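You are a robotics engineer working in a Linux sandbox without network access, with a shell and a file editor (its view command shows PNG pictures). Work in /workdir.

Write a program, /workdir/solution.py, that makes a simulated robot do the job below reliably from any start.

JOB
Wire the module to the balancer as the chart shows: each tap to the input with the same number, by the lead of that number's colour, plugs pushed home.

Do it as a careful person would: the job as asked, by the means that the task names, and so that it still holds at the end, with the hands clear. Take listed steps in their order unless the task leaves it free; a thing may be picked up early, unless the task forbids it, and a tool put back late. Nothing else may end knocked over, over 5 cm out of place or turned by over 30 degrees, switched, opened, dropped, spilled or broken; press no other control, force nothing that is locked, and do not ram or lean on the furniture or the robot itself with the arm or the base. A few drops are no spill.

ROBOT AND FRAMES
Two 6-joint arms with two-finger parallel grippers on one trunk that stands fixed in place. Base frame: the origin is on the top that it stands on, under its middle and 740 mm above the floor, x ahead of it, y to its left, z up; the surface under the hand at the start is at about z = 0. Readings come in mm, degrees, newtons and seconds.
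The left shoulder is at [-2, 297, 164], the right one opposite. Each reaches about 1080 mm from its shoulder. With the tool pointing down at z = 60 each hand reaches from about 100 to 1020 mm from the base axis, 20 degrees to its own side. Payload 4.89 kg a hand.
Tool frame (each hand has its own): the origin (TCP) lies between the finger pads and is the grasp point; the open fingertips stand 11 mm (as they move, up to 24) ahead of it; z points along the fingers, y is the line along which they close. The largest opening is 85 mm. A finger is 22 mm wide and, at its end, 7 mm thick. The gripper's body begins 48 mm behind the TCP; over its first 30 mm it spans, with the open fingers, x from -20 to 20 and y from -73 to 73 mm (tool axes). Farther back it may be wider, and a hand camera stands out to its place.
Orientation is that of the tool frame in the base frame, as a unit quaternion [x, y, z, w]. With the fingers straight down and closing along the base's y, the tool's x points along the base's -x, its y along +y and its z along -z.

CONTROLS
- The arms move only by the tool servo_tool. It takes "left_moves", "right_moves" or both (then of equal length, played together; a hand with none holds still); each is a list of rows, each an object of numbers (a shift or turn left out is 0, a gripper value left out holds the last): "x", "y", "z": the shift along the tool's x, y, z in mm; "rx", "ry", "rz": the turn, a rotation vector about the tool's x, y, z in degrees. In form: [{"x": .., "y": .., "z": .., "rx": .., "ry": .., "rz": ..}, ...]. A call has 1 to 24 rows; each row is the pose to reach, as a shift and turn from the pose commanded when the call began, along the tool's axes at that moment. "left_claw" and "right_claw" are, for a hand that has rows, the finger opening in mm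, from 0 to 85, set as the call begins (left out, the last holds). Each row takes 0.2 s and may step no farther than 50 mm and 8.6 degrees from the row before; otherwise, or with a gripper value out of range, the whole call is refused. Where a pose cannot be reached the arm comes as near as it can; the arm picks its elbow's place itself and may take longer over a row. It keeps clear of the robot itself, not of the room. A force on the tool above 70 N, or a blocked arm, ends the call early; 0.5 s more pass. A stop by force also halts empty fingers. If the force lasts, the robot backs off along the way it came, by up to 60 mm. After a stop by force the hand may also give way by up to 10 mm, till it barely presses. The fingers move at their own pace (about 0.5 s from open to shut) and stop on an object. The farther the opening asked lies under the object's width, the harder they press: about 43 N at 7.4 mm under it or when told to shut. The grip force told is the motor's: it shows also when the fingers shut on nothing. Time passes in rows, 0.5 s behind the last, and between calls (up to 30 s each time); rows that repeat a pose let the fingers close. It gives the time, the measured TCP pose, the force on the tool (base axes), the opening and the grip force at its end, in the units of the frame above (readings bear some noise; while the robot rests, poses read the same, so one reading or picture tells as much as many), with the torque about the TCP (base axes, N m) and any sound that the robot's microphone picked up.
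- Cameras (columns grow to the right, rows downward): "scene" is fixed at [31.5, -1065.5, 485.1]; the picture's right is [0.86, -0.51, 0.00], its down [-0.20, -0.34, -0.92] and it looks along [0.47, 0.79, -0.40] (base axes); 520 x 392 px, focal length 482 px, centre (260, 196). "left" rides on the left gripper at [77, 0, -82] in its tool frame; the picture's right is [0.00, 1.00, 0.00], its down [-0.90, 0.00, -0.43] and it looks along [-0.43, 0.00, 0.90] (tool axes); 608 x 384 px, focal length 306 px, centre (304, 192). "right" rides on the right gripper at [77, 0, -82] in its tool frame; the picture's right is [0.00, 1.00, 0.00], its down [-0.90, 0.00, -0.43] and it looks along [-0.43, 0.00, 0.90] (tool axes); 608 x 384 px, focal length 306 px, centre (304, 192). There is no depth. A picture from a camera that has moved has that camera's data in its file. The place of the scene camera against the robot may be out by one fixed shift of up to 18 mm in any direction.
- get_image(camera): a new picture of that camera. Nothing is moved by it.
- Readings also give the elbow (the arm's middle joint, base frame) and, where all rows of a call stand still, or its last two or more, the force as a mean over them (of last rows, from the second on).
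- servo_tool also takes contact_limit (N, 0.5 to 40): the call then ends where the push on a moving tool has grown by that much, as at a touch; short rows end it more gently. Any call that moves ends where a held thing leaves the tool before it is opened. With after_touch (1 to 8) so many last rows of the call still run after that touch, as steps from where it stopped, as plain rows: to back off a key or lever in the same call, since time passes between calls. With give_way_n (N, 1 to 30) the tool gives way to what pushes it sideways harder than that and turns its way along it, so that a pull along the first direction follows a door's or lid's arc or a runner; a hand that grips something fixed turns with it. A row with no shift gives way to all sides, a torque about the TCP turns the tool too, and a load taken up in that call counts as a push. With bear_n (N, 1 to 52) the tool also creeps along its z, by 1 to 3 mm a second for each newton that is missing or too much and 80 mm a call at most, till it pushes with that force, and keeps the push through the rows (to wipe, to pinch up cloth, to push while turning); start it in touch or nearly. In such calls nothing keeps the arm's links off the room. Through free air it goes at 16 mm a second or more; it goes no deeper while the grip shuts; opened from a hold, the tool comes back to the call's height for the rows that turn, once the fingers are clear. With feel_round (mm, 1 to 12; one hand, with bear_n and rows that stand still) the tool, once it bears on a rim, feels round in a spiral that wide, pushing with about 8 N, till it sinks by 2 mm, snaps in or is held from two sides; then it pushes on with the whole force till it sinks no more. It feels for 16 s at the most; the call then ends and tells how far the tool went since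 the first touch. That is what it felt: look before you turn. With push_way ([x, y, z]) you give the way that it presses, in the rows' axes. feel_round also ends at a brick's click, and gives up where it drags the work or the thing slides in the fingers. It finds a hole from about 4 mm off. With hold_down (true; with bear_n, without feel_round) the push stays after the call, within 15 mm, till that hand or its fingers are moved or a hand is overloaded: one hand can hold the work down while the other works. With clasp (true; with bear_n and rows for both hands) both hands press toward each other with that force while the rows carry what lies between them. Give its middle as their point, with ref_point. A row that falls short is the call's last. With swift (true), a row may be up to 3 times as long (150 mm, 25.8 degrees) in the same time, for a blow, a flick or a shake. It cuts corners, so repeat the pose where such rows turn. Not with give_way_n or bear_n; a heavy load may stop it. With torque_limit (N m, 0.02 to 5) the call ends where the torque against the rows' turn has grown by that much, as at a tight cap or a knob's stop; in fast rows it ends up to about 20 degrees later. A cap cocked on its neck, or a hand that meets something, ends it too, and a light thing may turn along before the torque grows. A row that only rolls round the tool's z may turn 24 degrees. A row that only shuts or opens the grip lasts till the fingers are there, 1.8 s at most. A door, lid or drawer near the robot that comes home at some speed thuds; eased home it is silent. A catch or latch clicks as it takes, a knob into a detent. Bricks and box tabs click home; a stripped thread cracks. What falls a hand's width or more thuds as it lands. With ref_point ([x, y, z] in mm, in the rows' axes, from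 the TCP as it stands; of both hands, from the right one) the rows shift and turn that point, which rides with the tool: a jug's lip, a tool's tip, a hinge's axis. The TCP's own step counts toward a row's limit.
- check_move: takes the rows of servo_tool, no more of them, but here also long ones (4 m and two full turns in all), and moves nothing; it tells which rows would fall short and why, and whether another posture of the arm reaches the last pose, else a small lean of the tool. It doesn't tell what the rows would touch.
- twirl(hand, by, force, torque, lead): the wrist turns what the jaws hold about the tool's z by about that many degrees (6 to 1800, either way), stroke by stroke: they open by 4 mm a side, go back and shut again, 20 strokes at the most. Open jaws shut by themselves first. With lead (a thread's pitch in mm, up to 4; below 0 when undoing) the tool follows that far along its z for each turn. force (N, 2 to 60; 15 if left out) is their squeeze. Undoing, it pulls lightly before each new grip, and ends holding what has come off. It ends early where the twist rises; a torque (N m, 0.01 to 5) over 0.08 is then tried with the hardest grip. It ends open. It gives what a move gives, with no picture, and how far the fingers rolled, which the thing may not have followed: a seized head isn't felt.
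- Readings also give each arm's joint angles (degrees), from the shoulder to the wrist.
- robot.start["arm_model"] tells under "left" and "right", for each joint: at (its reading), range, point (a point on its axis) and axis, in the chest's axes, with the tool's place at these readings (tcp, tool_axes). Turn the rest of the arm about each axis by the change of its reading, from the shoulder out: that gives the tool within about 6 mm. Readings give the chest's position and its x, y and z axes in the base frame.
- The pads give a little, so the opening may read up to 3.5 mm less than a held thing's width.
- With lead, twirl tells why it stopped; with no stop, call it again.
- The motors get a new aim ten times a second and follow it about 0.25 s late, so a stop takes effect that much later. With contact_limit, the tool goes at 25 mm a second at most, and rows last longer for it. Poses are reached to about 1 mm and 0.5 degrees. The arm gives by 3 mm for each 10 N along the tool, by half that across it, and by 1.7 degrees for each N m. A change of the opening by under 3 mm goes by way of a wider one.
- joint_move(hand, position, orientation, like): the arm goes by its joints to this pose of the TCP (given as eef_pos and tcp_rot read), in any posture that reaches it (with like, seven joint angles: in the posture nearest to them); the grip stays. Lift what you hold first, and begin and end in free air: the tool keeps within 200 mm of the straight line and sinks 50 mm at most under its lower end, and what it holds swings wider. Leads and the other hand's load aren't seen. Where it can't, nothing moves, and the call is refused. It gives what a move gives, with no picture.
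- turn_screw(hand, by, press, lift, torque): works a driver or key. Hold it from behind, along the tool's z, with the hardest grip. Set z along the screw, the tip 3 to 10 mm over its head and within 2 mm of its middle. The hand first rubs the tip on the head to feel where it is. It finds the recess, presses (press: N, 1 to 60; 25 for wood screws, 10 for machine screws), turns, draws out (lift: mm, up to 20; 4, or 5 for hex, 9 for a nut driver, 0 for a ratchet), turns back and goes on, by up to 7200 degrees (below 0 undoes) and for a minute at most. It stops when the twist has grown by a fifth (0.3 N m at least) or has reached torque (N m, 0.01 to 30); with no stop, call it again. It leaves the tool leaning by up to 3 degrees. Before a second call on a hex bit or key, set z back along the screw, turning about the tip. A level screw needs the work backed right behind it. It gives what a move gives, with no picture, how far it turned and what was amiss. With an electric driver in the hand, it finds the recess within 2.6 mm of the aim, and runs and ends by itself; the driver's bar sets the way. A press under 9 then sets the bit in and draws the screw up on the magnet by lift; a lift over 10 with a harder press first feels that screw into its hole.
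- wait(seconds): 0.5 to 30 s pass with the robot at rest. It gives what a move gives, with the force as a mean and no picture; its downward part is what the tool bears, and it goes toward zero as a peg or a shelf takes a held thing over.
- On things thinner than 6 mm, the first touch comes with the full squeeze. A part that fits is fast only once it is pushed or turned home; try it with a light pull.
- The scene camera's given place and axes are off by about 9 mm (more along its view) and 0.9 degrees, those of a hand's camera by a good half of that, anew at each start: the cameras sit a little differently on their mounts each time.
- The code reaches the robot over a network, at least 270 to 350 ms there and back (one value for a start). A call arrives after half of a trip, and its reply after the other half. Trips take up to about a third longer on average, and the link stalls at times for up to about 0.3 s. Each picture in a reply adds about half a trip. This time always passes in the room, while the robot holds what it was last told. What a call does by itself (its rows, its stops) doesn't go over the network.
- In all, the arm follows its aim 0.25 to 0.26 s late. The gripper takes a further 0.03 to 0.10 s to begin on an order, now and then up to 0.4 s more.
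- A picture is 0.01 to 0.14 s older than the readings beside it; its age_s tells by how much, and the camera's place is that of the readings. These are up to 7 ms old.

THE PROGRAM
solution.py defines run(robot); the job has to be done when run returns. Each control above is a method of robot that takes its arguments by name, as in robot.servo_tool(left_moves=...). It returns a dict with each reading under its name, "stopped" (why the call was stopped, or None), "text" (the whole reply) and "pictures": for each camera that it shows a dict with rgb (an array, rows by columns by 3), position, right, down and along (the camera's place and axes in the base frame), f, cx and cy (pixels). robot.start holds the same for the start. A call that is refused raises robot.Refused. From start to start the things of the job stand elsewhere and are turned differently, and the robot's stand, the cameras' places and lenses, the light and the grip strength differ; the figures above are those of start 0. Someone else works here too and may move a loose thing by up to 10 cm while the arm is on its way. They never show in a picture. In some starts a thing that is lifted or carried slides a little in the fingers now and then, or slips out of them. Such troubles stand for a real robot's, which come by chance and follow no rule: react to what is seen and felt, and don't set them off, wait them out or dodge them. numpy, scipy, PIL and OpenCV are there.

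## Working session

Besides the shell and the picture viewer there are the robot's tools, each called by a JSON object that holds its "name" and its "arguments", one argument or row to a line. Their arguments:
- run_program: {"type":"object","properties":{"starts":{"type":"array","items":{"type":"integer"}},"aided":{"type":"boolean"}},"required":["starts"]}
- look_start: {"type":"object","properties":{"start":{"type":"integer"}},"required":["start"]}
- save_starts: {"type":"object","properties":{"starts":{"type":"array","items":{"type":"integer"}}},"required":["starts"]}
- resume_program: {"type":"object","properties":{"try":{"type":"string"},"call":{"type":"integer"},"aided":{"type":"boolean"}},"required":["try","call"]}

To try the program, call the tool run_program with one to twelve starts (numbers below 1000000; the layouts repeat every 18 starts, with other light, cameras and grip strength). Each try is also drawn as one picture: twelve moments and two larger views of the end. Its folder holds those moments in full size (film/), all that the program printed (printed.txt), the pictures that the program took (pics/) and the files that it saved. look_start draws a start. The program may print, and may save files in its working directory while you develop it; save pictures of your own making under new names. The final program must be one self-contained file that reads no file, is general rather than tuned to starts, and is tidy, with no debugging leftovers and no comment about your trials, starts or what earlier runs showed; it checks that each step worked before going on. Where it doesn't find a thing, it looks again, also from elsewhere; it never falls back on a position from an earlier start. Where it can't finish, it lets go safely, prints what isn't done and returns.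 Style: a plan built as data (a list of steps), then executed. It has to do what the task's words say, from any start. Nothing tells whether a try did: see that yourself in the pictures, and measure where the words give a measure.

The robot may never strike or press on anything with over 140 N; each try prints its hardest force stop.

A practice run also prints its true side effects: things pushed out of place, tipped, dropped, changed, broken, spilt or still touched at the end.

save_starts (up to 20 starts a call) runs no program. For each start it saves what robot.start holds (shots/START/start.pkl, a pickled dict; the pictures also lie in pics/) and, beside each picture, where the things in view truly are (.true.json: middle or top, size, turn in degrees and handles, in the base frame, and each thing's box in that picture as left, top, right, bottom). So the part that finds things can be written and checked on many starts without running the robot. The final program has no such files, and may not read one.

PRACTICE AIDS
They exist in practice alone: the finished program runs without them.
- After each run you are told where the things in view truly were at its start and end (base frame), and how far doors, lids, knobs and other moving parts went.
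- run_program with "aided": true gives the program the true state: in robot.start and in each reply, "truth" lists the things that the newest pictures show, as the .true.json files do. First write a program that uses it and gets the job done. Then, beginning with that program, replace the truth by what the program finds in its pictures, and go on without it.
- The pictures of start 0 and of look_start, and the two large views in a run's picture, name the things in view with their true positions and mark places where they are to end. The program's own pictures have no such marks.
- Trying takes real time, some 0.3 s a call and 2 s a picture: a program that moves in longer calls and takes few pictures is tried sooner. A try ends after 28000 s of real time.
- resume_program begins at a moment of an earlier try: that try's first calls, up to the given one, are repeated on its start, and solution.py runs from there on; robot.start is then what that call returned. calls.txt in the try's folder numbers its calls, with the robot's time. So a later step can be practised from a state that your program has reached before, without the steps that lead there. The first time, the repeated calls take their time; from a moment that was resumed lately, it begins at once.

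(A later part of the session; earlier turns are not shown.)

```bash
cd /workdir; cat src/p8_hands.py
```

```text
# ---------------------------------------------------------------- handling

PUSH_LIMIT, HOVER, RELEASE, WELCOME = 22.0, 66.0, 20.5, 30.0
HOME_WITHIN, INSERT_TRIES = 1.0, 5
SEAT_YAWS = (0, -12, 12, -35, 35, -60, 60, -90, 90, -120, 120, -145, 145, -168, 168, 180)
STROKES, STROKE_LENGTH, HARDEST_PULL = ((8, 4), (8, 4), (12, 7), (12, 7), (12, 10)), 72.0, 115.0
Seat = namedtuple("Seat", "cost yaw winding")


def swing(tool, root, stops):
    """Poses of a tool that carries the point root through these stops, and turns about it as they are turned."""
    return [T @ pose(-root) @ tool for A, B in itertools.pairwise([pose(root)] + stops) for T in straight(A, B, 3)]


class Hold:
    """A plug in a hand.  It keeps count of how far the plug's turns wind its lead round it, for a lead
    that is wound by over half a turn gets under the plug and keeps it from going home."""

    def __init__(self, hand, kind, tool, T, course):
        self.hand, self.kind, self.tool, self.course = hand, kind, tool, course
        self.grip = inverse(tool) @ T
        if kind in PINCHED:
            middle, pin = PINCHED[kind].mean(axis=0), self.grip[:3, 2]
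            boot = np.cross([0, np.sign(self.grip[1, 1]), 0], pin) if kind == "top" else self.grip[:3, 0]
            squared = frame(pin * [1, 0, 1], boot)
            self.grip = pose(carry(self.grip, middle) * [1, 0, 1] - squared @ middle, squared)

    def hang(self):
        """How much lead there is between the fingers and the plug."""
        return distance(self.grip[:3, 3], UP * TIP) if self.kind == "lead" else 0.0

    def winding(self, tools):
        """The winding in degrees with the hand at these poses; at 0 the boot points to the lead's far end."""
        (far_end, start, bend), first, plugs = self.course, self.tool @ self.grip, tools @ self.grip
        swing = wrist_yaw(self.hand, tools) - wrist_yaw(self.hand, self.tool)
        turned = swing + wrapped(heading(plugs) - heading(first) - swing)
        circled = wrapped(bearing(far_end - plugs[..., :3, 3]) - bearing(far_end - first[:3, 3]))
        return bend + wrapped(heading(first) - start) + turned - circled

    def passed(self, tool, taking):
        """The other hand's hold once it has taken the plug over; the poses are of this hand and of that."""
        T = tool @ self.grip
        course = Course(self.course.far_end, heading(T), self.winding(tool)[0])
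        return Hold(OTHER[self.hand], "top", taking, T, course)

    def best_seat(self, seats, shunned=()):
        """Of these yaws and tool poses, the one with the lead little wound and the boot toward the other box."""
        yaws, windings = seats[0], self.winding(seats[1])
        costs = np.minimum(np.abs(yaws), 90) / 18 + np.maximum(np.abs(windings) - 100, 0) / 12
        costs += sum(12 * (np.abs(windings - winding) < 65) for winding in shunned)
        return min(map(Seat, costs, yaws, windings))

    def passing_cost(self, tool, grip, seats):
        """What it costs to seat the plug if the other hand takes it over with this grip."""
        return self.passed(tool, tool @ self.grip @ grip).best_seat(seats).cost + 2.0 * (grip[0, 0] > 0)

    def offers(self, headings, slopes):
        """Axes of the plug that show its back to the other hand."""
        upright = frame(UP, self.grip[2, :3]).T
        return [frame(turn(UP, 90 * SIDE[self.hand] + by) @ turn([0, 1, 0], slope) @ [1, 0, 0], -UP) @ upright
                for by in headings for slope in slopes]

    def fitting(self, takers, spare):
        """Those of the other hand's grips that leave this much room between the two hands."""
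        giving, T = posture(self.hand, self.tool, 22), self.tool @ self.grip
        return [(grip, seats) for grip, seats in takers
                if hands_gap(giving, posture(OTHER[self.hand], T @ grip, WELCOME))[0] > spare]


class Handler:
    """Takes, passes, carries and seats one plug at a time."""

    def __init__(self, rig, bench):
        self.rig, self.bench = rig, bench
        self.hold = self.colour = None

    # -------- taking and letting go

    def plug(self):
        return self.rig.at[self.hold.hand] @ self.hold.grip

    def shut(self, hand, kind):
        low, high = WIDTHS[kind]
        return low < self.rig.claw(hand, SHUT_TO.get(kind, 0)) < high

    def holds(self):
        low, high = WIDTHS[self.hold.kind]
        return max(low - 0.5, 0.5) < self.rig.opening[self.hold.hand] < high + 1

    def check_hold(self):
        if not self.holds():
            raise Trouble(f"the plug slipped in the {self.hold.hand} hand")

    def nudge(self, by, step=STEP_MM, **options):
        hand = self.hold.hand
        return self.rig.line(hand, shifted(self.rig.aim[hand], by), step, **options)

    def approach(self, hand, goal, slack):
        """Move in along the fingers, gently.  False if something was in the way."""
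        rig = self.rig
        if rig.settle(hand, backed(goal, 16), 0.8, 7):
            for _ in range(2):
                short = (goal[:3, 3] - rig.at[hand][:3, 3]) @ goal[:3, 2]
                if short < 0.6 or not rig.line(hand, backed(rig.aim[hand], -short), 3.5, contact_limit=6):
                    break
        return distance(rig.at[hand][:3, 3], goal[:3, 3]) < slack

    def withdraw(self, hand, opening, by=55):
        self.rig.claw(hand, opening)
        self.rig.line(hand, backed(self.rig.aim[hand], by), 25)

    def seize(self, grasp, T, colour, course, anchor):
        """Close the fingers on the plug; anchor is where the other end of its lead is held fast, if it is."""
        rig, hand = self.rig, grasp.hand
        rig.park(OTHER[hand], [grasp.T, backed(grasp.T, 48)])
        rig.travel(hand, backed(grasp.T, 48), grasp.opening)
        if not self.approach(hand, grasp.T, 3.5 if grasp.kind in ("pin", "ends") else 6):
            self.withdraw(hand, grasp.opening)
            raise Trouble("the fingers met something on the way in")
        tool = rig.at[hand]
        if not self.shut(hand, grasp.kind):
            width = rig.opening[hand]
            self.withdraw(hand, max(grasp.opening, width + 5))
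            raise Trouble(f"the fingers shut to {width} mm")
        self.hold, self.colour = Hold(hand, grasp.kind, tool, T, course), colour
        hang = self.hold.hang()
        rig.loads[hand] = Load(np.clip(hang, 25, 60), anchor, LEASH - 0.5 * hang)

    def lift(self):
        pin = self.plug()[:3, 2]
        risen = self.nudge(32 * (-pin if pin[2] < -0.9 and self.hold.kind == "top" else UP), 8, contact_limit=PUSH_LIMIT)
        self.check_hold()
        if not risen and self.rig.stopped:
            raise Trouble("the plug does not come up")

    def carry_to(self, goal):
        self.rig.travel(self.hold.hand, goal)
        self.check_hold()

    def measure(self, views):
        """Find anew how the plug sits in the fingers."""
        hold = self.hold
        grip, quality = fit_held(views, self.colour, self.rig.at[hold.hand], hold.grip, hold.kind)
        if quality < 0.2 and hold.kind == "pin":
            raise Trouble("the plug is not seen in the hand")
        if quality > 0.1:
            hold.grip = grip

    def let_go(self, opening):
        hold, self.hold = self.hold, None
        del self.rig.loads[hold.hand]
        self.withdraw(hold.hand, max(opening, OPENINGS.get(hold.kind, 0)))

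    def put_down(self, place, toward):
        """Lay the held plug on the mat at this place, with its lead running toward that point if the arm allows."""
        rig, hold = self.rig, self.hold
        hand, grip, hang, axes = hold.hand, hold.grip, hold.hang(), rig.aim[hold.hand][:3, :3]
        if hold.kind == "top":
            axes = turn(np.cross(UP, self.plug()[:3, 0]) @ axes[:, 1] * axes[:, 1], 35) @ axes
        points = np.vstack([finger_points(25)] + [carry(grip, OUTLINE)] * (hold.kind != "lead"))
        height = 3 + 5 * (hold.kind == "lead") - (points @ axes[2]).min()
        options = []
        for yaw in range(-150, 181, 30):
            turned = turn(UP, yaw) @ axes
            run = unit(turned @ (UP * TIP - grip[:3, 3] if hang else grip[:3, 0]) * [1, 1, 0])
            tool = pose((place - turned @ grip[:3, 3]) * [1, 1, 0] + UP * height, turned)
            above = shifted(tool, UP * max(70, hang + 20) - run * max(hang - 45, 0))
            if rig.gap(hand, [tool, above], 25, 2).min() > 0:
                cost = 0.003 * abs(yaw) + 0.008 * abs(hold.winding(tool)[0]) - run @ unit((toward - place) * [1, 1, 0])
                options.append((cost, tool, above))
        for _, tool, above in sorted(options, key=lambda option: option[0]):
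            with contextlib.suppress(NoWay):
                rig.park(OTHER[hand], [tool, above])
                self.carry_to(above)
                rig.line(hand, tool, 5, contact_limit=6)
                return self.let_go(25)
        raise NoWay("there is no way to lay the plug down")

    def give_up(self):
        """Lower whatever is held till it rests on something, and let it go."""
        rig, hand = self.rig, self.hold.hand
        if rig.opening[hand] > 0.5:
            other = rig.standing(OTHER[hand])
            way = [shifted(rig.aim[hand], UP * -by) for by in range(0, 300, 5)]
            way = list(itertools.takewhile(lambda T: rig.gap(hand, T, 25, 6, other)[0] > 0, way))
            if way:
                rig.play({hand: way}, contact_limit=5)
        self.let_go(25)

    # -------- plugs that are stuck

    def tow(self, stuck, side):
        """Walk the held plug outward, so that the lead drags its other plug from where it is stuck into the open."""
        x, y = self.bench.rows["balancer"][:2]
        places = np.mgrid[-100:451:50, 250:701:50, 110:111].reshape(3, -1).T * [1, side, 1] + [x, y, 0]
        dragged = places + unit(stuck - places) * np.minimum(np.linalg.norm(stuck - places, axis=1), LEASH)[:, None]
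        order = np.argsort(np.linalg.norm(dragged - [x + 95, y + side * 280, 0], axis=1))
        for place, yaw in itertools.product(places[order[:40]], (0, -45, 45)):
            with contextlib.suppress(NoWay):
                return self.carry_to(pose(place, turn(UP, yaw) @ self.rig.aim[self.hold.hand][:3, :3]))

    def feasible(self, hand, path, opening):
        """The first poses of the path, as far as the hand can follow it and back away from there."""
        poses = np.array(path)
        gaps = np.minimum(*(self.rig.gap(hand, poses @ pose([0, 0, -by]), opening, -1) for by in (0, 50)))
        return path[:np.cumprod((gaps > 0) & (poses[:, 2, 2] < -0.4)).sum()]

    def squaring(self, hand, tool, T, strip):
        """Poses that lay a plug, held at T by its ends, level along the strip and against it; and the way its back points."""
        root, pin, along = carry(T, LEAD_ROOT), T[:3, 2], strip.T[:3, 1]
        way = -along * np.sign(pin @ along)
        axes = turn(np.cross(pin, -way), np.degrees(np.arccos(min(-pin @ way, 1))))
        squared = pose(root, axes) @ pose(-root) @ T
        rise = UP * max(13 - squared[2, 3], 0)
        inward = unit(np.minimum(squared[:3, 0], [1, 1, 0]))
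        body = Box(shifted(squared, rise), 2 * BODY).corners()
        body = np.vstack([body[:, None] + t * (body - body[:, None]) for t in (0.25, 0.5)]).reshape(-1, 3)
        by = next((by for by in range(-6, 8) if strip.gap(body + by * inward).min() < 2), 0)
        paths = (swing(tool, root, [pose(root + rise + by * inward + ahead * way, axes)]) for ahead in (0, 7, 14))
        return next((path for path in paths if len(self.feasible(hand, path, 32)) == len(path)), []), way

    def stroke(self, hand, tool, way, slope, step):
        """The poses of a pull along this way, as far as the hand can make it."""
        goal = shifted(tool, STROKE_LENGTH * turn(np.cross(way, UP), slope) @ way)
        return self.feasible(hand, straight(tool, goal, step), 32)

    def slacken(self, lowest):
        """Give way to the lead's pull, but not to below this height."""
        for _ in range(4):
            force, height = self.rig.force[self.hold.hand], self.rig.aim[self.hold.hand][2, 3]
            step = np.maximum(force / 2.2, [-np.inf, -np.inf, lowest - height])
            if np.linalg.norm(step) < 2.2:
                break
            self.nudge(step, 10)

    def comes_up(self, limit):
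        """Whether the held plug can be lifted with less than this force; if not it is put back."""
        hand = self.hold.hand
        start = self.rig.aim[hand]
        risen = self.nudge(UP * 50, 2.2, contact_limit=limit)
        self.check_hold()
        if not risen:
            self.rig.line(hand, start, 10)
        return risen

    def work_free(self, strip):
        """Draw a lead that is pinched in this strip out of it, by pulling its plug along the strip; slowly at first."""
        rig, hand = self.rig, self.hold.hand
        path, way = self.squaring(hand, rig.aim[hand], self.plug(), strip)
        rig.play({hand: path or [rig.aim[hand]]}, contact_limit=35)
        lowest, rig.peak_force = rig.aim[hand][2, 3], 0.0
        for slope, step in STROKES:
            self.check_hold()
            rig.play({hand: self.stroke(hand, rig.aim[hand], way, slope, step) or [rig.aim[hand]]})
            if self.holds() and np.linalg.norm(rig.force[hand]) < 10 and not rig.stopped and self.comes_up(15):
                return
            self.slacken(lowest)
            if rig.peak_force > HARDEST_PULL:
                break
        self.let_go(25)
        raise Trouble("its lead stays pinched in a strip")

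    # -------- passing from hand to hand

    def seats(self, hand, grip, socket):
        """The yaws at which this hand can seat a plug that it holds like this, and its poses there; or None."""
        yaws = np.array([yaw for yaw in SEAT_YAWS if self.bench.boot_has_room(socket, yaw)])
        tools = np.array([self.bench.seated(socket, yaw) for yaw in yaws]) @ inverse(grip)
        clear = np.all([self.rig.gap(hand, pose(UP * by) @ tools, RELEASE, 1) > 0 for by in (0, HOVER)], axis=0)
        return (yaws[clear], tools[clear]) if clear.any() else None

    def takers(self, hand, socket):
        """The grips from behind (tool in the plug's frame) with which this hand can seat the plug, with their seats."""
        ways = [(grip, self.seats(hand, inverse(grip), socket)) for grip in top_grips()]
        return [(grip, seats) for grip, seats in ways if seats is not None]

    def prospect(self, hold, socket, takers):
        """What it would cost to seat a plug from this hold; None if it would have to be laid down first."""
        if hold.kind == "top":
            seats = self.seats(hold.hand, hold.grip, socket)
            return seats and hold.best_seat(seats).cost
        takers = hold.fitting(takers, 2) if hold.kind == "pin" else []
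        if not takers:
            return None
        place = (hold.tool[:3, 3] + self.bench.seated(socket)[:3, 3]) / 2 * [1, 1, 0] + UP * 185
        tools = np.array([pose(place, axes) for axes in hold.offers((-30, 30), (45,))]) @ inverse(hold.grip)
        return min([hold.passing_cost(tool, *taker) for tool in tools[solve_arm(hold.hand, tools)[1] > 0]
                    for taker in takers], default=5.0)

    def meetings(self, socket):
        """Poses of the plug in the air at which the other hand can take it over, and its grips; the best first."""
        rig, hold = self.rig, self.hold
        giver, taker, anchor = hold.hand, OTHER[hold.hand], rig.loads[hold.hand].anchor
        target, here = self.bench.seated(socket)[:3, 3], self.plug()[:3, 3]
        places = np.mgrid[20:171:75, -300:301:60, 140:231:45].reshape(3, -1).T + self.bench.rows["balancer"] * [1, 1, 0]
        cost = np.linalg.norm(places - here, axis=1) + np.linalg.norm(places - target, axis=1) + 0.6 * places[:, 2]
        cost += 2 * np.maximum((places[:, 1] - target[1]) * np.sign(target[1] - here[1]), 0)
        usable = np.min([space.gap(places) for space in rig.loose], axis=0) > 55
        if anchor is not None:
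            usable &= np.linalg.norm(places - anchor, axis=1) < LEASH - 45
        found, takers = [], hold.fitting(self.takers(taker, socket), 0)
        offers, wrist = hold.offers(range(-60, 61, 20), (35, 45, 55)), rig.standing(giver).joints[0, 5]
        for k in [k for k in np.argsort(cost) if usable[k] and takers]:
            poses = np.array([pose(places[k], axes) for axes in offers])
            tools = poses @ inverse(hold.grip)
            giving, leaving = posture(giver, tools, 22), rig.gap(giver, tools @ pose([0, 0, -70]), 22)
            gaps = np.minimum(rig.gap(giver, tools, 22, 15), leaving)
            costs = cost[k] + 0.2 * np.abs(giving.joints[:, 5] - wrist) + 100 * np.abs(poses[:, 2, 2] + 0.707)
            for grip, seats in takers:
                room = np.min([gaps] + [rig.gap(taker, poses @ backed(grip, by), WELCOME, 15, giving) for by in (0, 75)], axis=0)
                options = [(costs[n] - 8 * min(room[n], 12) + 40 * hold.passing_cost(tools[n], grip, seats), poses[n], grip)
                           for n in np.flatnonzero(room > 0)]
                found += sorted(options, key=lambda option: option[0])[:1]
            if len(found) >= 12:
                break
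        return [option[1:] for option in sorted(found, key=lambda option: option[0])]

    def hand_over(self, socket):
        """Pass the plug, held by its pin, to the other hand, which takes it from behind."""
        tried = []
        for _ in range(6):
            for meeting, grip in self.meetings(socket):
                if all(distance(meeting[:3, 3], place) > 1 for place in tried):
                    tried.append(meeting[:3, 3])
                    with contextlib.suppress(NoWay):
                        self.carry_to(meeting @ inverse(self.hold.grip))
                        return self.receive(socket, grip)
                    break
        raise Trouble("the plug could not be handed over")

    def receive(self, socket, grip):
        rig, bench, hold = self.rig, self.bench, self.hold
        giver, taker = hold.hand, OTHER[hold.hand]
        views, takers, giving = [bench.look(giver)], self.takers(taker, socket), rig.standing(giver)
        for _ in range(3):
            standby = backed(self.plug() @ grip, 70)
            rig.travel(taker, standby, WELCOME)
            views.append(bench.look(taker))
            self.measure(views)
            T = self.plug()
            grips = [(hold.passing_cost(rig.at[giver], way, seats) + 0.03 * angle_between(T @ way, standby), way)
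                     for way, seats in takers
                     if rig.gap(taker, [T @ backed(way, by) for by in (0, 35, 70)], WELCOME, 5, giving).min() > -3]
            if not grips:
                raise NoWay("the other hand cannot reach the plug")
            grip = min(grips, key=lambda option: option[0])[1]
            if angle_between(T @ grip, standby) < 20:
                break
        else:
            rig.travel(taker, backed(T @ grip, 70), WELCOME)
        rig.line(taker, backed(T @ grip, 40), 20)
        reached = self.approach(taker, T @ grip, 5)
        taken = hold.passed(rig.at[giver], rig.at[taker])
        if not (reached and self.shut(taker, "top")):
            self.withdraw(taker, WELCOME, 70)
            self.check_hold()
            raise NoWay("the other hand did not get hold of the plug")
        self.hold, rig.loads[taker] = taken, rig.loads.pop(giver)
        self.withdraw(giver, 22, 70)
        self.check_hold()

    # -------- seating

    def height(self, home):
        return self.plug()[2, 3] - home[2, 3]

    def over(self, home, height):
        """The tool pose that holds the plug at this height above its home."""
        return shifted(home @ inverse(self.hold.grip), UP * height)

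    def inspect(self, socket):
        """Measure the grip, with the hand's own camera and from the side.  Gives the row of sockets as seen, or None."""
        bench, hand, T = self.bench, self.hold.hand, self.plug()
        views = [bench.look(hand)]
        with contextlib.suppress(Trouble):
            views.append(bench.near_look(OTHER[hand], carry(T, [0, 0, 25]),
                                         lambda ways: 80 * np.minimum(np.abs(ways @ T[:3, 1]), 0.78), 200.0))
        rows = [bench.row_seen(view, socket.box) for view in views]
        row = next((row for row in rows if row is not None), None)
        for view, own in zip(views, rows):
            if own is not None:
                view.move(bench.seated(socket, 0, row)[:3, 3] - bench.seated(socket, 0, own)[:3, 3])
        self.measure(views)
        if socket.box == "module":
            bench.follow_module(views)
        return row

    def gauge(self, socket, home):
        """Touch the box beside the socket with the pin, to learn just how far it stands out.  False if it is held up."""
        rig, hold = self.rig, self.hold
        beside = shifted(self.over(home, PIN_LENGTH + 5), -10 * self.bench.seated(socket)[:3, 0])
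        if rig.gap(hold.hand, self.over(home, 0), RELEASE, -9, rig.standing(OTHER[hold.hand]))[0] < 0:
            rig.park(OTHER[hold.hand], [self.over(home, 0)])
        if not rig.line(hold.hand, beside, contact_limit=CARRY_LIMIT):
            return False
        self.nudge(UP * -11, 1.5, contact_limit=5)
        error = self.height(home) - PIN_LENGTH
        if rig.stopped and -3 < error < 4:
            hold.grip = inverse(rig.at[hold.hand]) @ shifted(self.plug(), UP * -error)
        self.nudge(UP * 4)
        return True

    def push_in(self, home):
        """Lower the pin into the socket and push; if it binds, let the plug right itself and push again."""
        rig, hand = self.rig, self.hold.hand
        if not rig.settle(hand, self.over(home, PIN_LENGTH + 3), 0.55, CARRY_LIMIT):
            return
        self.nudge(UP * -10.5, 2, contact_limit=6)
        if self.height(home) > PIN_LENGTH - 4:
            self.nudge(UP * 2)
            rig.play({hand: [rig.aim[hand]] * 2}, bear_n=16, feel_round=4, push_way=list(-rig.aim[hand][2, :3]))
        if self.height(home) < PIN_LENGTH - 4:
            self.nudge(UP * -(self.height(home) + 10), 3, contact_limit=PUSH_LIMIT)
        if 3.3 < self.height(home) < 9:
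            rig.claw(hand, 17)
            rig.claw(hand, 0)
            self.nudge(UP * -(self.height(home) + 10), 3, contact_limit=PUSH_LIMIT)
        self.check_hold()

    def brush(self, socket, home):
        """Draw the plug out and sweep round the socket with its pin, to push aside a lead that lies there."""
        rig, hand = self.rig, self.hold.hand
        self.nudge(UP * (PIN_LENGTH + 5 - self.height(home)), 4)
        if rig.settle(hand, self.over(home, PIN_LENGTH + 1.2), 0.55, CARRY_LIMIT):
            middle, axes = rig.aim[hand], self.bench.seated(socket)[:3, :3]
            spiral = [shifted(middle, axes @ (turn(UP, 30 * k)[0] * [14, 8, 0]) * min(k / 8, 1)) for k in range(1, 22)]
            rig.play({hand: spiral + [middle]}, contact_limit=6)

    def insert(self, socket):
        """Carry the plug, held from behind, to its socket and push it home.  If a lead gets under it, it is
        drawn out and tried at another yaw; in the end it is left standing in the socket as far as it goes."""
        rig, bench, hold, shunned = self.rig, self.bench, self.hold, []
        for tries_left in range(INSERT_TRIES)[::-1]:
            seats = self.seats(hold.hand, hold.grip, socket)
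            if seats is None:
                raise Trouble(f"the {hold.hand} hand cannot reach the socket")
            seat = hold.best_seat(seats, shunned)
            home = bench.seated(socket, seat.yaw)
            rig.park(OTHER[hold.hand], [self.over(home, 0), self.over(home, 80)])
            self.carry_to(self.over(home, HOVER))
            home = bench.seated(socket, seat.yaw, self.inspect(socket))
            if distance(home[:2, 3], self.plug()[:2, 3]) > 25:
                continue
            if self.gauge(socket, home):
                self.push_in(home)
            if HOME_WITHIN < self.height(home) < 5:
                if shunned:
                    self.brush(socket, home)
                    self.push_in(home)
                shunned.append(seat.winding)
            if self.height(home) < (HOME_WITHIN if tries_left else 9):
                return self.let_go(RELEASE)
            self.nudge(UP * (HOVER - self.height(home)), 6)
            self.check_hold()
        raise Trouble("the plug does not go in")

    def press(self, socket):
        """Push on the back of the plug in this socket with shut fingers.  Gives its height above its home."""
        rig, home = self.rig, self.bench.seated(socket)
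        for hand, side in itertools.product(hands_for(home[:3, 3]), (-1, 1)):
            tool = reaching(carry(home, -UP * BODY[2]), -UP, side * home[:3, 0], 0)
            if rig.gap(hand, [tool, backed(tool, 40)], 0, 1).min() > 0:
                rig.park(OTHER[hand], [tool, backed(tool, 40)])
                rig.travel(hand, backed(tool, 40), 0)
                rig.settle(hand, backed(tool, 18), 1.2, PUSH_LIMIT)
                rig.line(hand, backed(tool, -11), 3, contact_limit=PUSH_LIMIT)
                height = rig.at[hand][2, 3] - tool[2, 3]
                rig.line(hand, backed(tool, 50), 25)
                return height
        raise Trouble("no hand can press the plug")
```

```bash
cd /workdir; cat src/p1_body.py src/p2_rig.py
```

```text
"""Wire the module to the balancer: eight leads, sixteen right-angle banana plugs.

A plug that stands is taken from above.  A plug that lies is taken by its pin and passed
in the air to the other hand, which then holds it pin-down.  A plug that cannot be taken
either way is first moved to a free place.  Lengths are in mm, poses are 4 x 4 matrices.
"""
import contextlib
import functools
import itertools
import re
from collections import namedtuple

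import cv2
import numpy as np
from scipy import ndimage
from scipy.optimize import least_squares, linear_sum_assignment
from scipy.spatial.transform import Rotation

HANDS = ("left", "right")
OTHER = {"left": "right", "right": "left"}
SIDE = {"left": 1.0, "right": -1.0}
UP = np.array([0.0, 0.0, 1.0])
DOWN = np.diag([-1.0, 1.0, -1.0])


class Trouble(Exception):
    """A step did not work out; the caller looks again and tries another way."""


class NoWay(Trouble):
    """A hand has no clear way to where it is wanted."""


# ---------------------------------------------------------------- poses

def pose(position=(0, 0, 0), axes=np.eye(3)):
    T = np.eye(4)
    T[:3, :3], T[:3, 3] = axes, position
    return T


def turn(axis, degrees):
    return Rotation.from_rotvec(unit(axis) * degrees, degrees=True).as_matrix()


def unit(v):
    v = np.asarray(v, float)
    return v / (np.linalg.norm(v, axis=-1, keepdims=True) + 1e-12)


def frame(z, x):
    """Axes with the given z, and x as near to the given one as it can be."""
    z = unit(z)
    x = unit(x - z * np.dot(x, z))
    return np.column_stack([x, np.cross(z, x), z])


def inverse(T):
    return pose(-T[:3, :3].T @ T[:3, 3], T[:3, :3].T)


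def carry(T, points):
    return np.asarray(points) @ T[:3, :3].T + T[:3, 3]


def shifted(T, by):
    return pose(T[:3, 3] + by, T[:3, :3])


def backed(T, by):
    return shifted(T, -by * T[:3, 2])


def jiggled(poses, spread, random):
    """Each pose shifted and turned at random along its own axes; the spread is in mm and degrees."""
    steps = random.normal(size=(len(poses), 6)) * spread * random.uniform(0.2, 1.3, (len(poses), 1))
    change = np.tile(np.eye(4), (len(poses), 1, 1))
    change[:, :3, :3], change[:, :3, 3] = Rotation.from_rotvec(steps[:, 3:], degrees=True).as_matrix(), steps[:, :3]
    return poses @ change


def angle_between(A, B):
    return np.degrees(np.arccos(np.clip((np.sum(A[..., :3, :3] * B[..., :3, :3], axis=(-2, -1)) - 1) / 2, -1, 1)))


def distance(a, b):
    return float(np.linalg.norm(np.subtract(a, b)))


def dots(a, b):
    return np.sum(a * b, axis=-1)


def wrapped(degrees):
    return (degrees + 180) % 360 - 180


def bearing(v):
    return np.degrees(np.arctan2(v[..., 1], v[..., 0]))


def heading(T):
    """The bearing of the x axis once the pose is swung, the shortest way, till its z points down."""
    return np.degrees(np.arctan2(T[..., 1, 0] + T[..., 0, 1], T[..., 0, 0] - T[..., 1, 1]))


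class Box:
    """A solid box: the pose of its middle, its size, and the paints that parts of it could be taken for."""

    def __init__(self, T, size, paints=()):
        self.T, self.half, self.paints = T, np.asarray(size, float) / 2, paints

    def gap(self, points):
        """Signed distance of the points from the box."""
        return box_gap(np.abs((points - self.T[:3, 3]) @ self.T[:3, :3]) - self.half)

    def corners(self):
        return carry(self.T, np.array(list(itertools.product((-1, 1), repeat=3))) * self.half)

    def hit(self, eye, rays, swell=0.0):
        """How many ray lengths from the eye each ray meets the box (infinite if never), and on which face."""
        start, rays = (eye - self.T[:3, 3]) @ self.T[:3, :3], rays @ self.T[:3, :3] + 1e-9
        middle, spread = -start / rays, (self.half + swell) / np.abs(rays)
        enter, leave = (middle - spread).max(axis=-1), (middle + spread).min(axis=-1)
        return np.where((enter < leave) & (enter > 0), enter, np.inf), (middle - spread).argmax(axis=-1)


def box_gap(beyond):
    """Signed distance from a box, given how far a point is beyond its faces along each axis."""
    return np.linalg.norm(np.maximum(beyond, 0), axis=-1) + np.minimum(beyond.max(axis=-1), 0)


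# ---------------------------------------------------------------- the robot's body

SHOULDER = np.array([60.0, -420.0, 164.0])
UPPER_ARM, FOREARM, WRIST_ASIDE, WRIST_OUT, TOOL_LENGTH = 425.0, 392.0, 134.0, 100.0, 242.0
JOINT_LOW = np.array([-165, -90, 12, -60, 14, -172])
JOINT_HIGH = np.array([165, 105, 158, 265, 166, 172])
LINK_RADII = np.array([80, 68, 64, 50, 48, 48, 48, 50, 62, 62, 44, 42, 42, 42, 44, 44, 44, 44, 44, 42, 42])
FOOT_BALLS = 2
JOINT_SWEEP = np.array([10.0, 10.0, 7.0, 5.0, 4.5, 2.0])


def solve_arm(hand, poses):
    """Joint angles, how far they are within the arm's limits, and the middles of balls that cover its links."""
    poses = np.asarray(poses).reshape(-1, 4, 4)
    mirror = np.array([1.0, -SIDE[hand], 1.0])
    x, z, p = (poses[:, :3, k] * mirror for k in (0, 2, 3))
    wrist = p - TOOL_LENGTH * z - SHOULDER
    radius = np.hypot(wrist[:, 0], wrist[:, 1])
    q1 = np.arctan2(wrist[:, 1], wrist[:, 0]) - np.arcsin(np.minimum(WRIST_ASIDE / radius, 1))
    out = np.column_stack([np.cos(q1), np.sin(q1), 0 * q1])
    aside = np.cross(UP, out)
    n = unit(np.cross(z, aside))
    end = wrist - WRIST_OUT * n - WRIST_ASIDE * aside
    far, high = dots(end, out), end[:, 2]
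    bend = (far ** 2 + high ** 2 - UPPER_ARM ** 2 - FOREARM ** 2) / (2 * UPPER_ARM * FOREARM)
    q3 = np.arccos(np.clip(bend, -1, 1))
    q2 = np.arctan2(far, high) - np.arctan2(FOREARM * np.sin(q3), UPPER_ARM + FOREARM * np.cos(q3))
    q4 = q2 + q3 + np.arctan2(n[:, 2], dots(n, out))
    q5 = np.arccos(np.clip(dots(z, aside), -1, 1))
    q6 = np.arctan2(dots(np.cross(-n, x), z), dots(-n, x))
    q = np.degrees(np.column_stack([q1, q2, q3, q4, q5, q6]))
    slack = np.minimum(radius - WRIST_ASIDE - 25, 10 * np.minimum(q - JOINT_LOW, JOINT_HIGH - q).min(axis=1))
    elbow = UPPER_ARM * (np.sin(q2)[:, None] * out + np.cos(q2)[:, None] * UP)
    balls = [0 * out - 110 * UP, 0 * out]
    balls += [138 * aside + t * elbow for t in np.linspace(0, 1, 7)]
    balls += [elbow + t * (end - elbow) for t in np.linspace(0, 1, 6)]
    balls += [end - 20 * aside, end + 70 * aside, wrist - 115 * n, wrist - 15 * z, wrist + 40 * z, wrist + 85 * z]
    return q, slack, (np.stack(balls, axis=1) + SHOULDER) * mirror


def place_tool(hand, joints):
    """The poses of the tool at these joint angles."""
    q1, q2, q3, q4, q5, q6 = np.radians(joints).T[..., None]
    out = np.hstack([np.cos(q1), np.sin(q1), 0 * q1])
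    aside = np.cross(UP, out)
    n = np.cos(q4 - q2 - q3) * out + np.sin(q4 - q2 - q3) * UP
    z = np.cos(q5) * aside + np.sin(q5) * np.cross(aside, n)
    x = -np.cos(q6) * n - np.sin(q6) * np.cross(z, n)
    end = sum(length * (np.sin(q) * out + np.cos(q) * UP) for length, q in ((UPPER_ARM, q2), (FOREARM, q2 + q3)))
    p = SHOULDER + end + WRIST_OUT * n + WRIST_ASIDE * aside + TOOL_LENGTH * z
    x, z, p = (v * [1, -SIDE[hand], 1] for v in (x, z, p))
    poses = np.tile(np.eye(4), (len(p), 1, 1))
    poses[:, :3] = np.stack([x, np.cross(z, x), z, p], axis=2)
    return poses


def wrist_yaw(hand, poses):
    """How far the joints turn the tool about the vertical, whole turns included."""
    joints = solve_arm(hand, poses)[0]
    return SIDE[hand] * (joints[:, 5] - joints[:, 0])


def fingertip(opening):
    """How far the fingertips stand ahead of the TCP."""
    return 23.8 - 57.0 + np.sqrt(57.0 ** 2 - max(opening / 2 - 5, 0) ** 2)


@functools.cache
def hand_balls(opening):
    """Balls that cover the hand, as rows of x, y, z, radius in the tool frame; the fingers come first."""
    h, tip = opening / 2, fingertip(opening)
    balls = []
    for s in (-1, 1):
        balls += [(x, s * (h + 3.2), tip - z, 3.2) for x in (-8, 0, 8) for z in (3.2, 12, 24)]
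        balls += [(x, s * (h + 9), tip - z, 4.2) for x in (-4, 4) for z in (10, 22, 34)]
    for s in (-1, 1):
        balls += [(x, s * (h + y), tip - z, 10) for x in (-5, 5) for y, z in ((8, 46), (23, 51))]
        balls += [(0, s * (h / 2 + 38), -50, 15), (0, s * (h / 4 + 52), -72, 15), (0, s * (h / 2 + 10), -52, 20)]
    balls += [(0, -22, -82, 24), (0, 22, -82, 24), (0, 0, -128, 42), (-42, 0, -94, 20), (-42, 0, -114, 20),
              (81, 0, -101, 23), (53, 0, -116, 10)]
    return np.array(balls, float)


FINGER_BALLS = 30
COARSE_BALLS = np.r_[0:FINGER_BALLS:4, FINGER_BALLS:len(hand_balls(0))]


def finger_blocks(opening):
    """Middles and sizes of the blocks that make up the finger on the tool's +y side."""
    h, tip = opening / 2, fingertip(opening)
    spans = np.array([[[-11, h, tip - 38], [11, h + 6.5, tip]], [[-8, h, tip - 42], [8, h + 13, tip - 6]],
                      [[-15, h, tip - 62], [15, h + 33, tip - 42]], [[-20, -20, -150], [20, 70, tip - 62]]])
    return zip(spans.mean(axis=1), spans[:, 1] - spans[:, 0])


def hand_gap(points, opening):
    """Distance of points (tool frame) from the fingers and their linkage."""
    folded = np.concatenate([np.abs(points[..., :2]), points[..., 2:]], axis=-1)
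    return np.min([box_gap(np.abs(folded - middle) - size / 2) for middle, size in finger_blocks(opening)], axis=0)


Posture = namedtuple("Posture", "joints slack links hand radii")


def posture(hand, poses, opening):
    poses = np.asarray(poses).reshape(-1, 4, 4)
    joints, slack, links = solve_arm(hand, poses)
    balls = hand_balls(round(opening))
    placed = balls[:, :3] @ poses[:, :3, :3].transpose(0, 2, 1) + poses[:, None, :3, 3]
    return Posture(joints, slack, links, placed, balls[:, 3])


def ball_gap(a, radii_a, b, radii_b):
    """For each pose, the least distance between two sets of balls."""
    squares = dots(a, a)[:, :, None] + dots(b, b)[:, None, :] - 2 * a @ b.transpose(0, 2, 1)
    return (np.sqrt(np.maximum(squares, 0)) - radii_a[:, None] - radii_b).min(axis=(1, 2))


MAST = np.array([[10, 0, 35, 70], [-50, 0, 90, 60]] + [[-80 - 22 * k, 0, 160 + 70 * k, 45] for k in range(10)], float)


def self_gap(a):
    """How far the hand and wrist are from their own arm and from the mast, beyond what they must keep."""
    ends = np.concatenate([a.hand[:, 3::6], a.hand[:, -7:], a.links[:, -6:]], axis=1)
    radii = np.concatenate([a.radii[3::6], a.radii[-7:], LINK_RADII[-6:]])
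    own = ball_gap(ends, radii, a.links[:, :7], LINK_RADII[:7]) - 22
    forearm = ball_gap(a.hand[:, -7:], a.radii[-7:], a.links[:, 9:14], LINK_RADII[9:14]) - 12
    body = np.concatenate([ends, a.links[:, FOOT_BALLS:-6]], axis=1)
    mast = ball_gap(body, np.concatenate([radii, LINK_RADII[FOOT_BALLS:-6]]), MAST[None, :, :3], MAST[:, 3]) - 15
    return np.minimum(np.minimum(own, forearm), mast)


def hands_gap(a, b):
    """How far two hands are from each other, beyond what they must keep; fingers may meet."""
    n = FINGER_BALLS
    return np.minimum(ball_gap(a.hand[:, n:], a.radii[n:], b.hand, b.radii),
                      ball_gap(a.hand[:, :n], a.radii[:n], b.hand[:, n:], b.radii[n:])) - 6


def arms_gap(a, b):
    """How far two arms are from each other, beyond what they must keep."""
    return np.min([hands_gap(a, b), ball_gap(a.links, LINK_RADII, b.links, LINK_RADII) - 30,
                   ball_gap(a.links, LINK_RADII, b.hand[:, COARSE_BALLS], b.radii[COARSE_BALLS]) - 25,
                   ball_gap(a.hand[:, COARSE_BALLS], a.radii[COARSE_BALLS], b.links, LINK_RADII) - 25], axis=0)


def room_gap(a, solids, margin):
    """How far an arm is from the bench and the solids, beyond the margin (links keep more)."""
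    middles = np.concatenate([a.hand, a.links[:, FOOT_BALLS + 1:]], axis=1)
    radii = np.concatenate([a.radii, LINK_RADII[FOOT_BALLS + 1:] + 15])
    radii = radii + np.reshape(margin, (-1, 1)) * (np.arange(len(radii)) < len(a.radii))
    gap = (middles[..., 2] - radii).min(axis=1)
    for solid in solids:
        gap = np.minimum(gap, (solid.gap(middles) - radii).min(axis=1))
    return gap


# ---------------------------------------------------------------- moving

STEP_MM, STEP_DEGREES = 46.0, 8.3
SWIFT_MM, SWIFT_DEGREES = 75.0, 17.0
LEASH, CARRY_LIMIT = 335.0, 9.0
PARKING = {hand: [pose([x, SIDE[hand] * y, z], DOWN) for x, y, z in
                  ((400, 370, 380), (400, 520, 380), (430, 220, 400), (370, 380, 580), (330, 660, 560), (200, 200, 580),
                   (130, 760, 480))]
           for hand in HANDS}
Load = namedtuple("Load", "clearance anchor leash")


def straight(A, B, step=STEP_MM):
    """Poses on the straight line from A (left out) to B."""
    count = int(max(distance(A[:3, 3], B[:3, 3]) / step, angle_between(A, B) / STEP_DEGREES)) + 1
    swing = Rotation.from_matrix(A[:3, :3].T @ B[:3, :3]).as_rotvec()
    return [pose(A[:3, 3] + t * (B[:3, 3] - A[:3, 3]), A[:3, :3] @ Rotation.from_rotvec(t * swing).as_matrix())
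            for t in np.arange(1, count + 1) / count]


def sweep(a, b):
    """Roughly how far the hand moves between two sets of joint angles."""
    return np.linalg.norm((a - b) * JOINT_SWEEP, axis=-1)


def joint_line(a, b, step=22.0):
    return np.linspace(a, b, int(sweep(a, b) / step) + 2)[1:]


def joint_path(hand, a, b, step, degrees):
    """Poses of the tool, at most so far apart, as the joints turn evenly from a (left out) to b."""
    poses = place_tool(hand, np.linspace(a, b, 21))
    longest = max(np.linalg.norm(np.diff(poses[:, :3, 3], axis=0), axis=1).max() / step,
                  angle_between(poses[1:], poses[:-1]).max() / degrees)
    return list(place_tool(hand, np.linspace(a, b, int(20 * longest) + 2)[1:]))


def explore(start, goal, allowed, patience, random):
    """Joint angles that lead from start to goal in allowed lines, found by growing a tree from each; or None."""
    trees = [[[start]], [[goal]]]
    for count in range(patience):
        branches, own = {}, count % 2
        target = trees[own][random.integers(len(trees[own]))][-1]
        target = target + random.normal(size=6) * random.choice([25, 60, 130, 260]) / JOINT_SWEEP
        for k in (own, 1 - own):
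            branch = trees[k][sweep(np.array([branch[-1] for branch in trees[k]]), target).argmin()]
            line = joint_line(branch[-1], target)
            free = np.cumprod(allowed(line)).sum()
            if free == len(line) or free > 2:
                target = line[-1] if free == len(line) else line[free - 2]
                branches[k] = branch + [target]
                trees[k].append(branches[k])
            if k not in branches:
                break
        else:
            if free == len(line):
                stops = branches[0] + branches[1][-2::-1]
                kept = [0]
                while kept[-1] < len(stops) - 1:
                    kept.append(next(k for k in range(len(stops) - 1, 0, -1)
                                     if k == kept[-1] + 1 or allowed(joint_line(stops[kept[-1]], stops[k])).all()))
                return [stops[k] for k in kept]
    return None


class Rig:
    """The two arms: their readings, and moves that keep clear of the room and of each other."""

    def __init__(self, robot):
        self.robot = robot
        self.solids, self.loose, self.aside, self.loads, self.mat = [], [], {}, {}, {}
        self.at, self.opening, self.force = {}, {}, {}
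        self.heard, self.stopped, self.peak_force, self.random = [], None, 0.0, np.random.default_rng(0)
        self.mount = {hand: (np.eye(4), np.zeros(3)) for hand in HANDS}
        self.read(robot.start)
        self.aim = dict(self.at)

    def read(self, reply):
        for hand in HANDS:
            axes = Rotation.from_quat(reply[hand + "_tcp_rot"]).as_matrix()
            self.at[hand] = pose(reply[hand + "_eef_pos"] + self.mount[hand][1], axes)
            self.opening[hand] = reply[hand + "_grip_width"]
            self.force[hand] = np.array(reply[hand + "_wrist_force"])

    def adopt(self, mounts):
        """Take over each camera's place on its hand and each arm's shift against the bench."""
        for hand in HANDS:
            change = mounts[hand][1] - self.mount[hand][1]
            self.at[hand], self.aim[hand] = shifted(self.at[hand], change), shifted(self.aim[hand], change)
        self.mount = mounts

    def times_heard(self, sound):
        return sum(line.count(sound) for line in self.heard)

    def picture(self, hand):
        return View(hand, self.robot.get_image(camera=hand)["pictures"][hand], self)

    def play(self, paths, claws=None, **options):
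        """Run the hands along their lists of poses.  True if they came to the ends."""
        count = max(len(path) for path in paths.values())
        paths = {hand: list(path) + [path[-1]] * (count - len(path)) for hand, path in paths.items()}
        arguments = {hand + "_claw": float(opening) for hand, opening in (claws or {}).items()}
        first = 0
        while first < count:
            last = first + 1
            while last < min(count, first + 24) and all(
                    angle_between(self.aim[hand], path[last]) < 165 for hand, path in paths.items()):
                last += 1
            for hand, path in paths.items():
                arguments[hand + "_moves"] = [self.row(inverse(self.aim[hand]) @ T) for T in path[first:last]]
            try:
                reply = self.robot.servo_tool(**arguments, **options)
            except self.robot.Refused as refusal:
                raise Trouble(f"a move was refused: {refusal}")
            self.read(reply)
            self.heard += [line for line in reply["text"].splitlines() if line.startswith("heard")]
            self.stopped = reply["stopped"]
            self.peak_force = max([self.peak_force, *map(float, re.findall(r"limit at (\d+)", self.stopped or ""))])
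            arrived = self.stopped is None
            for hand, path in paths.items():
                at, goal = self.at[hand], path[last - 1]
                off = max(distance(at[:3, 3], goal[:3, 3]) - 0.5 * np.linalg.norm(self.force[hand]), 3 * angle_between(at, goal))
                arrived &= off < 14
                if self.stopped and angle_between(self.aim[hand], goal) < 1 and angle_between(at, goal) < 2:
                    self.aim[hand] = pose(at[:3, 3], goal[:3, :3])
                else:
                    short = off > 4 or f"{hand} hand out of reach" in reply["text"]
                    self.aim[hand] = at if self.stopped or short or "bear_n" in options else goal
            if not arrived:
                return False
            arguments, first = {}, last
        return True

    @staticmethod
    def row(T):
        values = np.concatenate([T[:3, 3], Rotation.from_matrix(T[:3, :3]).as_rotvec(degrees=True)])
        return dict(zip(("x", "y", "z", "rx", "ry", "rz"), map(float, values)))

    def line(self, hand, goal, step=STEP_MM, **options):
        return self.play({hand: straight(self.aim[hand], goal, step)}, **options)

    def settle(self, hand, goal, tolerance, limit):
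        """Go to the goal and nudge the hand till its readings agree.  False if it touched something."""
        if not self.line(hand, goal, contact_limit=limit):
            return False
        for _ in range(5):
            error = carry(goal, [0, 0, 35]) - carry(self.at[hand], [0, 0, 35])
            if np.linalg.norm(error - 0.6 * goal[:3, 2] * (error @ goal[:3, 2])) < tolerance:
                break
            if not self.line(hand, shifted(self.aim[hand], 0.65 * error), contact_limit=limit):
                return False
        return True

    def claw(self, hand, opening):
        self.play({hand: [self.aim[hand]]}, {hand: opening})
        return self.opening[hand]

    def furnish(self, solids, loose):
        """Take note of what the arms must not touch, and of the spaces where loose leads and plugs may be."""
        self.solids, self.loose = solids, loose
        for hand in HANDS:
            parked = [posture(hand, T, 85) for T in PARKING[hand][3:6]]
            self.aside[hand] = [arm for arm in parked if room_gap(arm, solids, 8)[0] > 0]

    def gap(self, hand, poses, opening, margin=8.0, other=None):
        """For each pose, the room to spare; the other arm stands as given, or else makes way as best it can."""
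        own = posture(hand, poses, opening)
        apart = np.max([arms_gap(own, arm) for arm in ([other] if other else self.aside[OTHER[hand]])], axis=0)
        return np.min([room_gap(own, self.solids, margin), self_gap(own), apart, own.slack], axis=0)

    def headroom(self, hand, poses, opening):
        """For each pose, how far the hand is above the space where loose leads and plugs may be."""
        own = posture(hand, poses, opening)
        return np.min([(space.gap(own.hand) - own.radii).min(axis=1) for space in self.loose], axis=0)

    def standing(self, hand):
        return posture(hand, self.aim[hand], self.opening[hand])

    def corridor(self, hand, goal, opening):
        """A test of joint angles on the way to the goal: clear of all things, above the loose leads except at
        the ends, and within reach of a held lead's other end."""
        other, load = self.standing(OTHER[hand]), self.loads.get(hand, Load(0.0, None, 0.0))
        ends = np.array([self.aim[hand], goal])
        end_joints, end_headroom = solve_arm(hand, ends)[0], self.headroom(hand, ends, opening)
        cramped = min(self.gap(hand, ends[0], opening, -2, other)[0] - 1.5, 0)

        def allowed(joints):
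            poses, away = place_tool(hand, joints), sweep(joints[:, None], end_joints)
            good = self.gap(hand, poses, opening, np.minimum(0.1 * away.min(axis=1) - 2, 8), other) >= cramped * (away[:, 0] < 200)
            aside = np.linalg.norm(poses[:, None, :2, 3] - ends[:, :2, 3], axis=2)
            good &= self.headroom(hand, poses, opening) > np.minimum((end_headroom + 1.5 * aside - 12).min(axis=1), load.clearance - 6)
            if load.anchor is not None:
                leash = max(load.leash, distance(ends[0, :3, 3], load.anchor) + 15)
                good &= np.linalg.norm(poses[:, :3, 3] - load.anchor, axis=1) < leash
            return good

        return allowed

    def route(self, hand, goal, opening, patience):
        """A clear path to the goal: up, across and down if that will do, or else any that can be found."""
        allowed, clearance = self.corridor(hand, goal, opening), self.loads[hand].clearance if hand in self.loads else 0
        first, last = solve_arm(hand, [self.aim[hand], goal])[0]
        if not allowed(last[None])[0] or distance(place_tool(hand, last[None])[0], goal) > 0.1:
            return None
        ends = []
        for T in (self.aim[hand], goal):
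            raised = [shifted(T, UP * by) for by in range(0, 260, 10)]
            ends.append(raised[np.argmax(self.headroom(hand, raised, opening) > clearance + 2)])
        top = max(T[2, 3] for T in ends)
        for way in [ends] + [[shifted(T, UP * (top + rise - T[2, 3])) for T in ends] for rise in (0, 30, 80)]:
            stops = [first, *solve_arm(hand, way)[0], last]
            if allowed(np.vstack([joint_line(a, b) for a, b in itertools.pairwise(stops)])).all():
                break
        else:
            stops = explore(first, last, allowed, patience, self.random)
        if stops is None:
            return None
        steps = (STEP_MM, STEP_DEGREES) if hand in self.loads else (SWIFT_MM, SWIFT_DEGREES)
        legs = [joint_path(hand, a, b, *steps) for a, b in itertools.pairwise(stops) if sweep(a, b) > 0.01] or [[goal]]
        return [T for leg in legs for T in leg + leg[-1:] * (hand not in self.loads)]

    def go(self, hand, goal, patience, claw=None):
        """Go to the goal if there is a route: swiftly with an empty hand, feeling for a caught lead with a full one."""
        early = claw is not None and claw < self.opening[hand] + 2
        path = self.route(hand, goal, claw if early else self.opening[hand], patience)
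        if path is None:
            return False
        manner = {"contact_limit": CARRY_LIMIT} if hand in self.loads else {"swift": True}
        arrived = self.play({hand: path}, {hand: claw} if early else None, **manner)
        if self.stopped:
            raise Trouble(f"the {hand} hand was stopped on its way")
        if arrived and claw is not None and not early:
            self.claw(hand, claw)
        return arrived

    def travel(self, hand, goal, claw=None):
        """Take the hand to the goal; the other hand, if it is empty, makes way."""
        other = OTHER[hand]
        fixed = self.standing(other) if other in self.loads else None
        if self.gap(hand, goal, self.opening[hand] if claw is None else claw, -2, fixed)[0] > 0:
            for patience in (0, 100, 250):
                if patience > 100 and not self.loads:
                    self.park(hand, [self.aim[other]])
                if patience and fixed is None:
                    line = joint_line(*solve_arm(hand, [self.aim[hand], goal])[0], 120)
                    self.park(other, [*place_tool(hand, line), shifted(goal, UP * 80)])
                if self.go(hand, goal, patience, claw):
                    return
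        raise NoWay(f"the {hand} hand finds no clear way")

    def park(self, hand, wanted):
        """Take an empty hand well away from the poses that are wanted for the other one."""
        other = posture(OTHER[hand], wanted, 85)
        places = [self.aim[hand]] + [T for T in PARKING[hand] if self.gap(hand, T, 85)[0] > 0]
        merit = np.array([min(arms_gap(posture(hand, T, 85), other).min(), 120)
                          - 0.04 * distance(T[:3, 3], self.aim[hand][:3, 3]) for T in places])
        for k in itertools.takewhile(lambda k: k > 0, np.argsort(-merit)[:4]):
            if self.go(hand, places[k], 80):
                return
```

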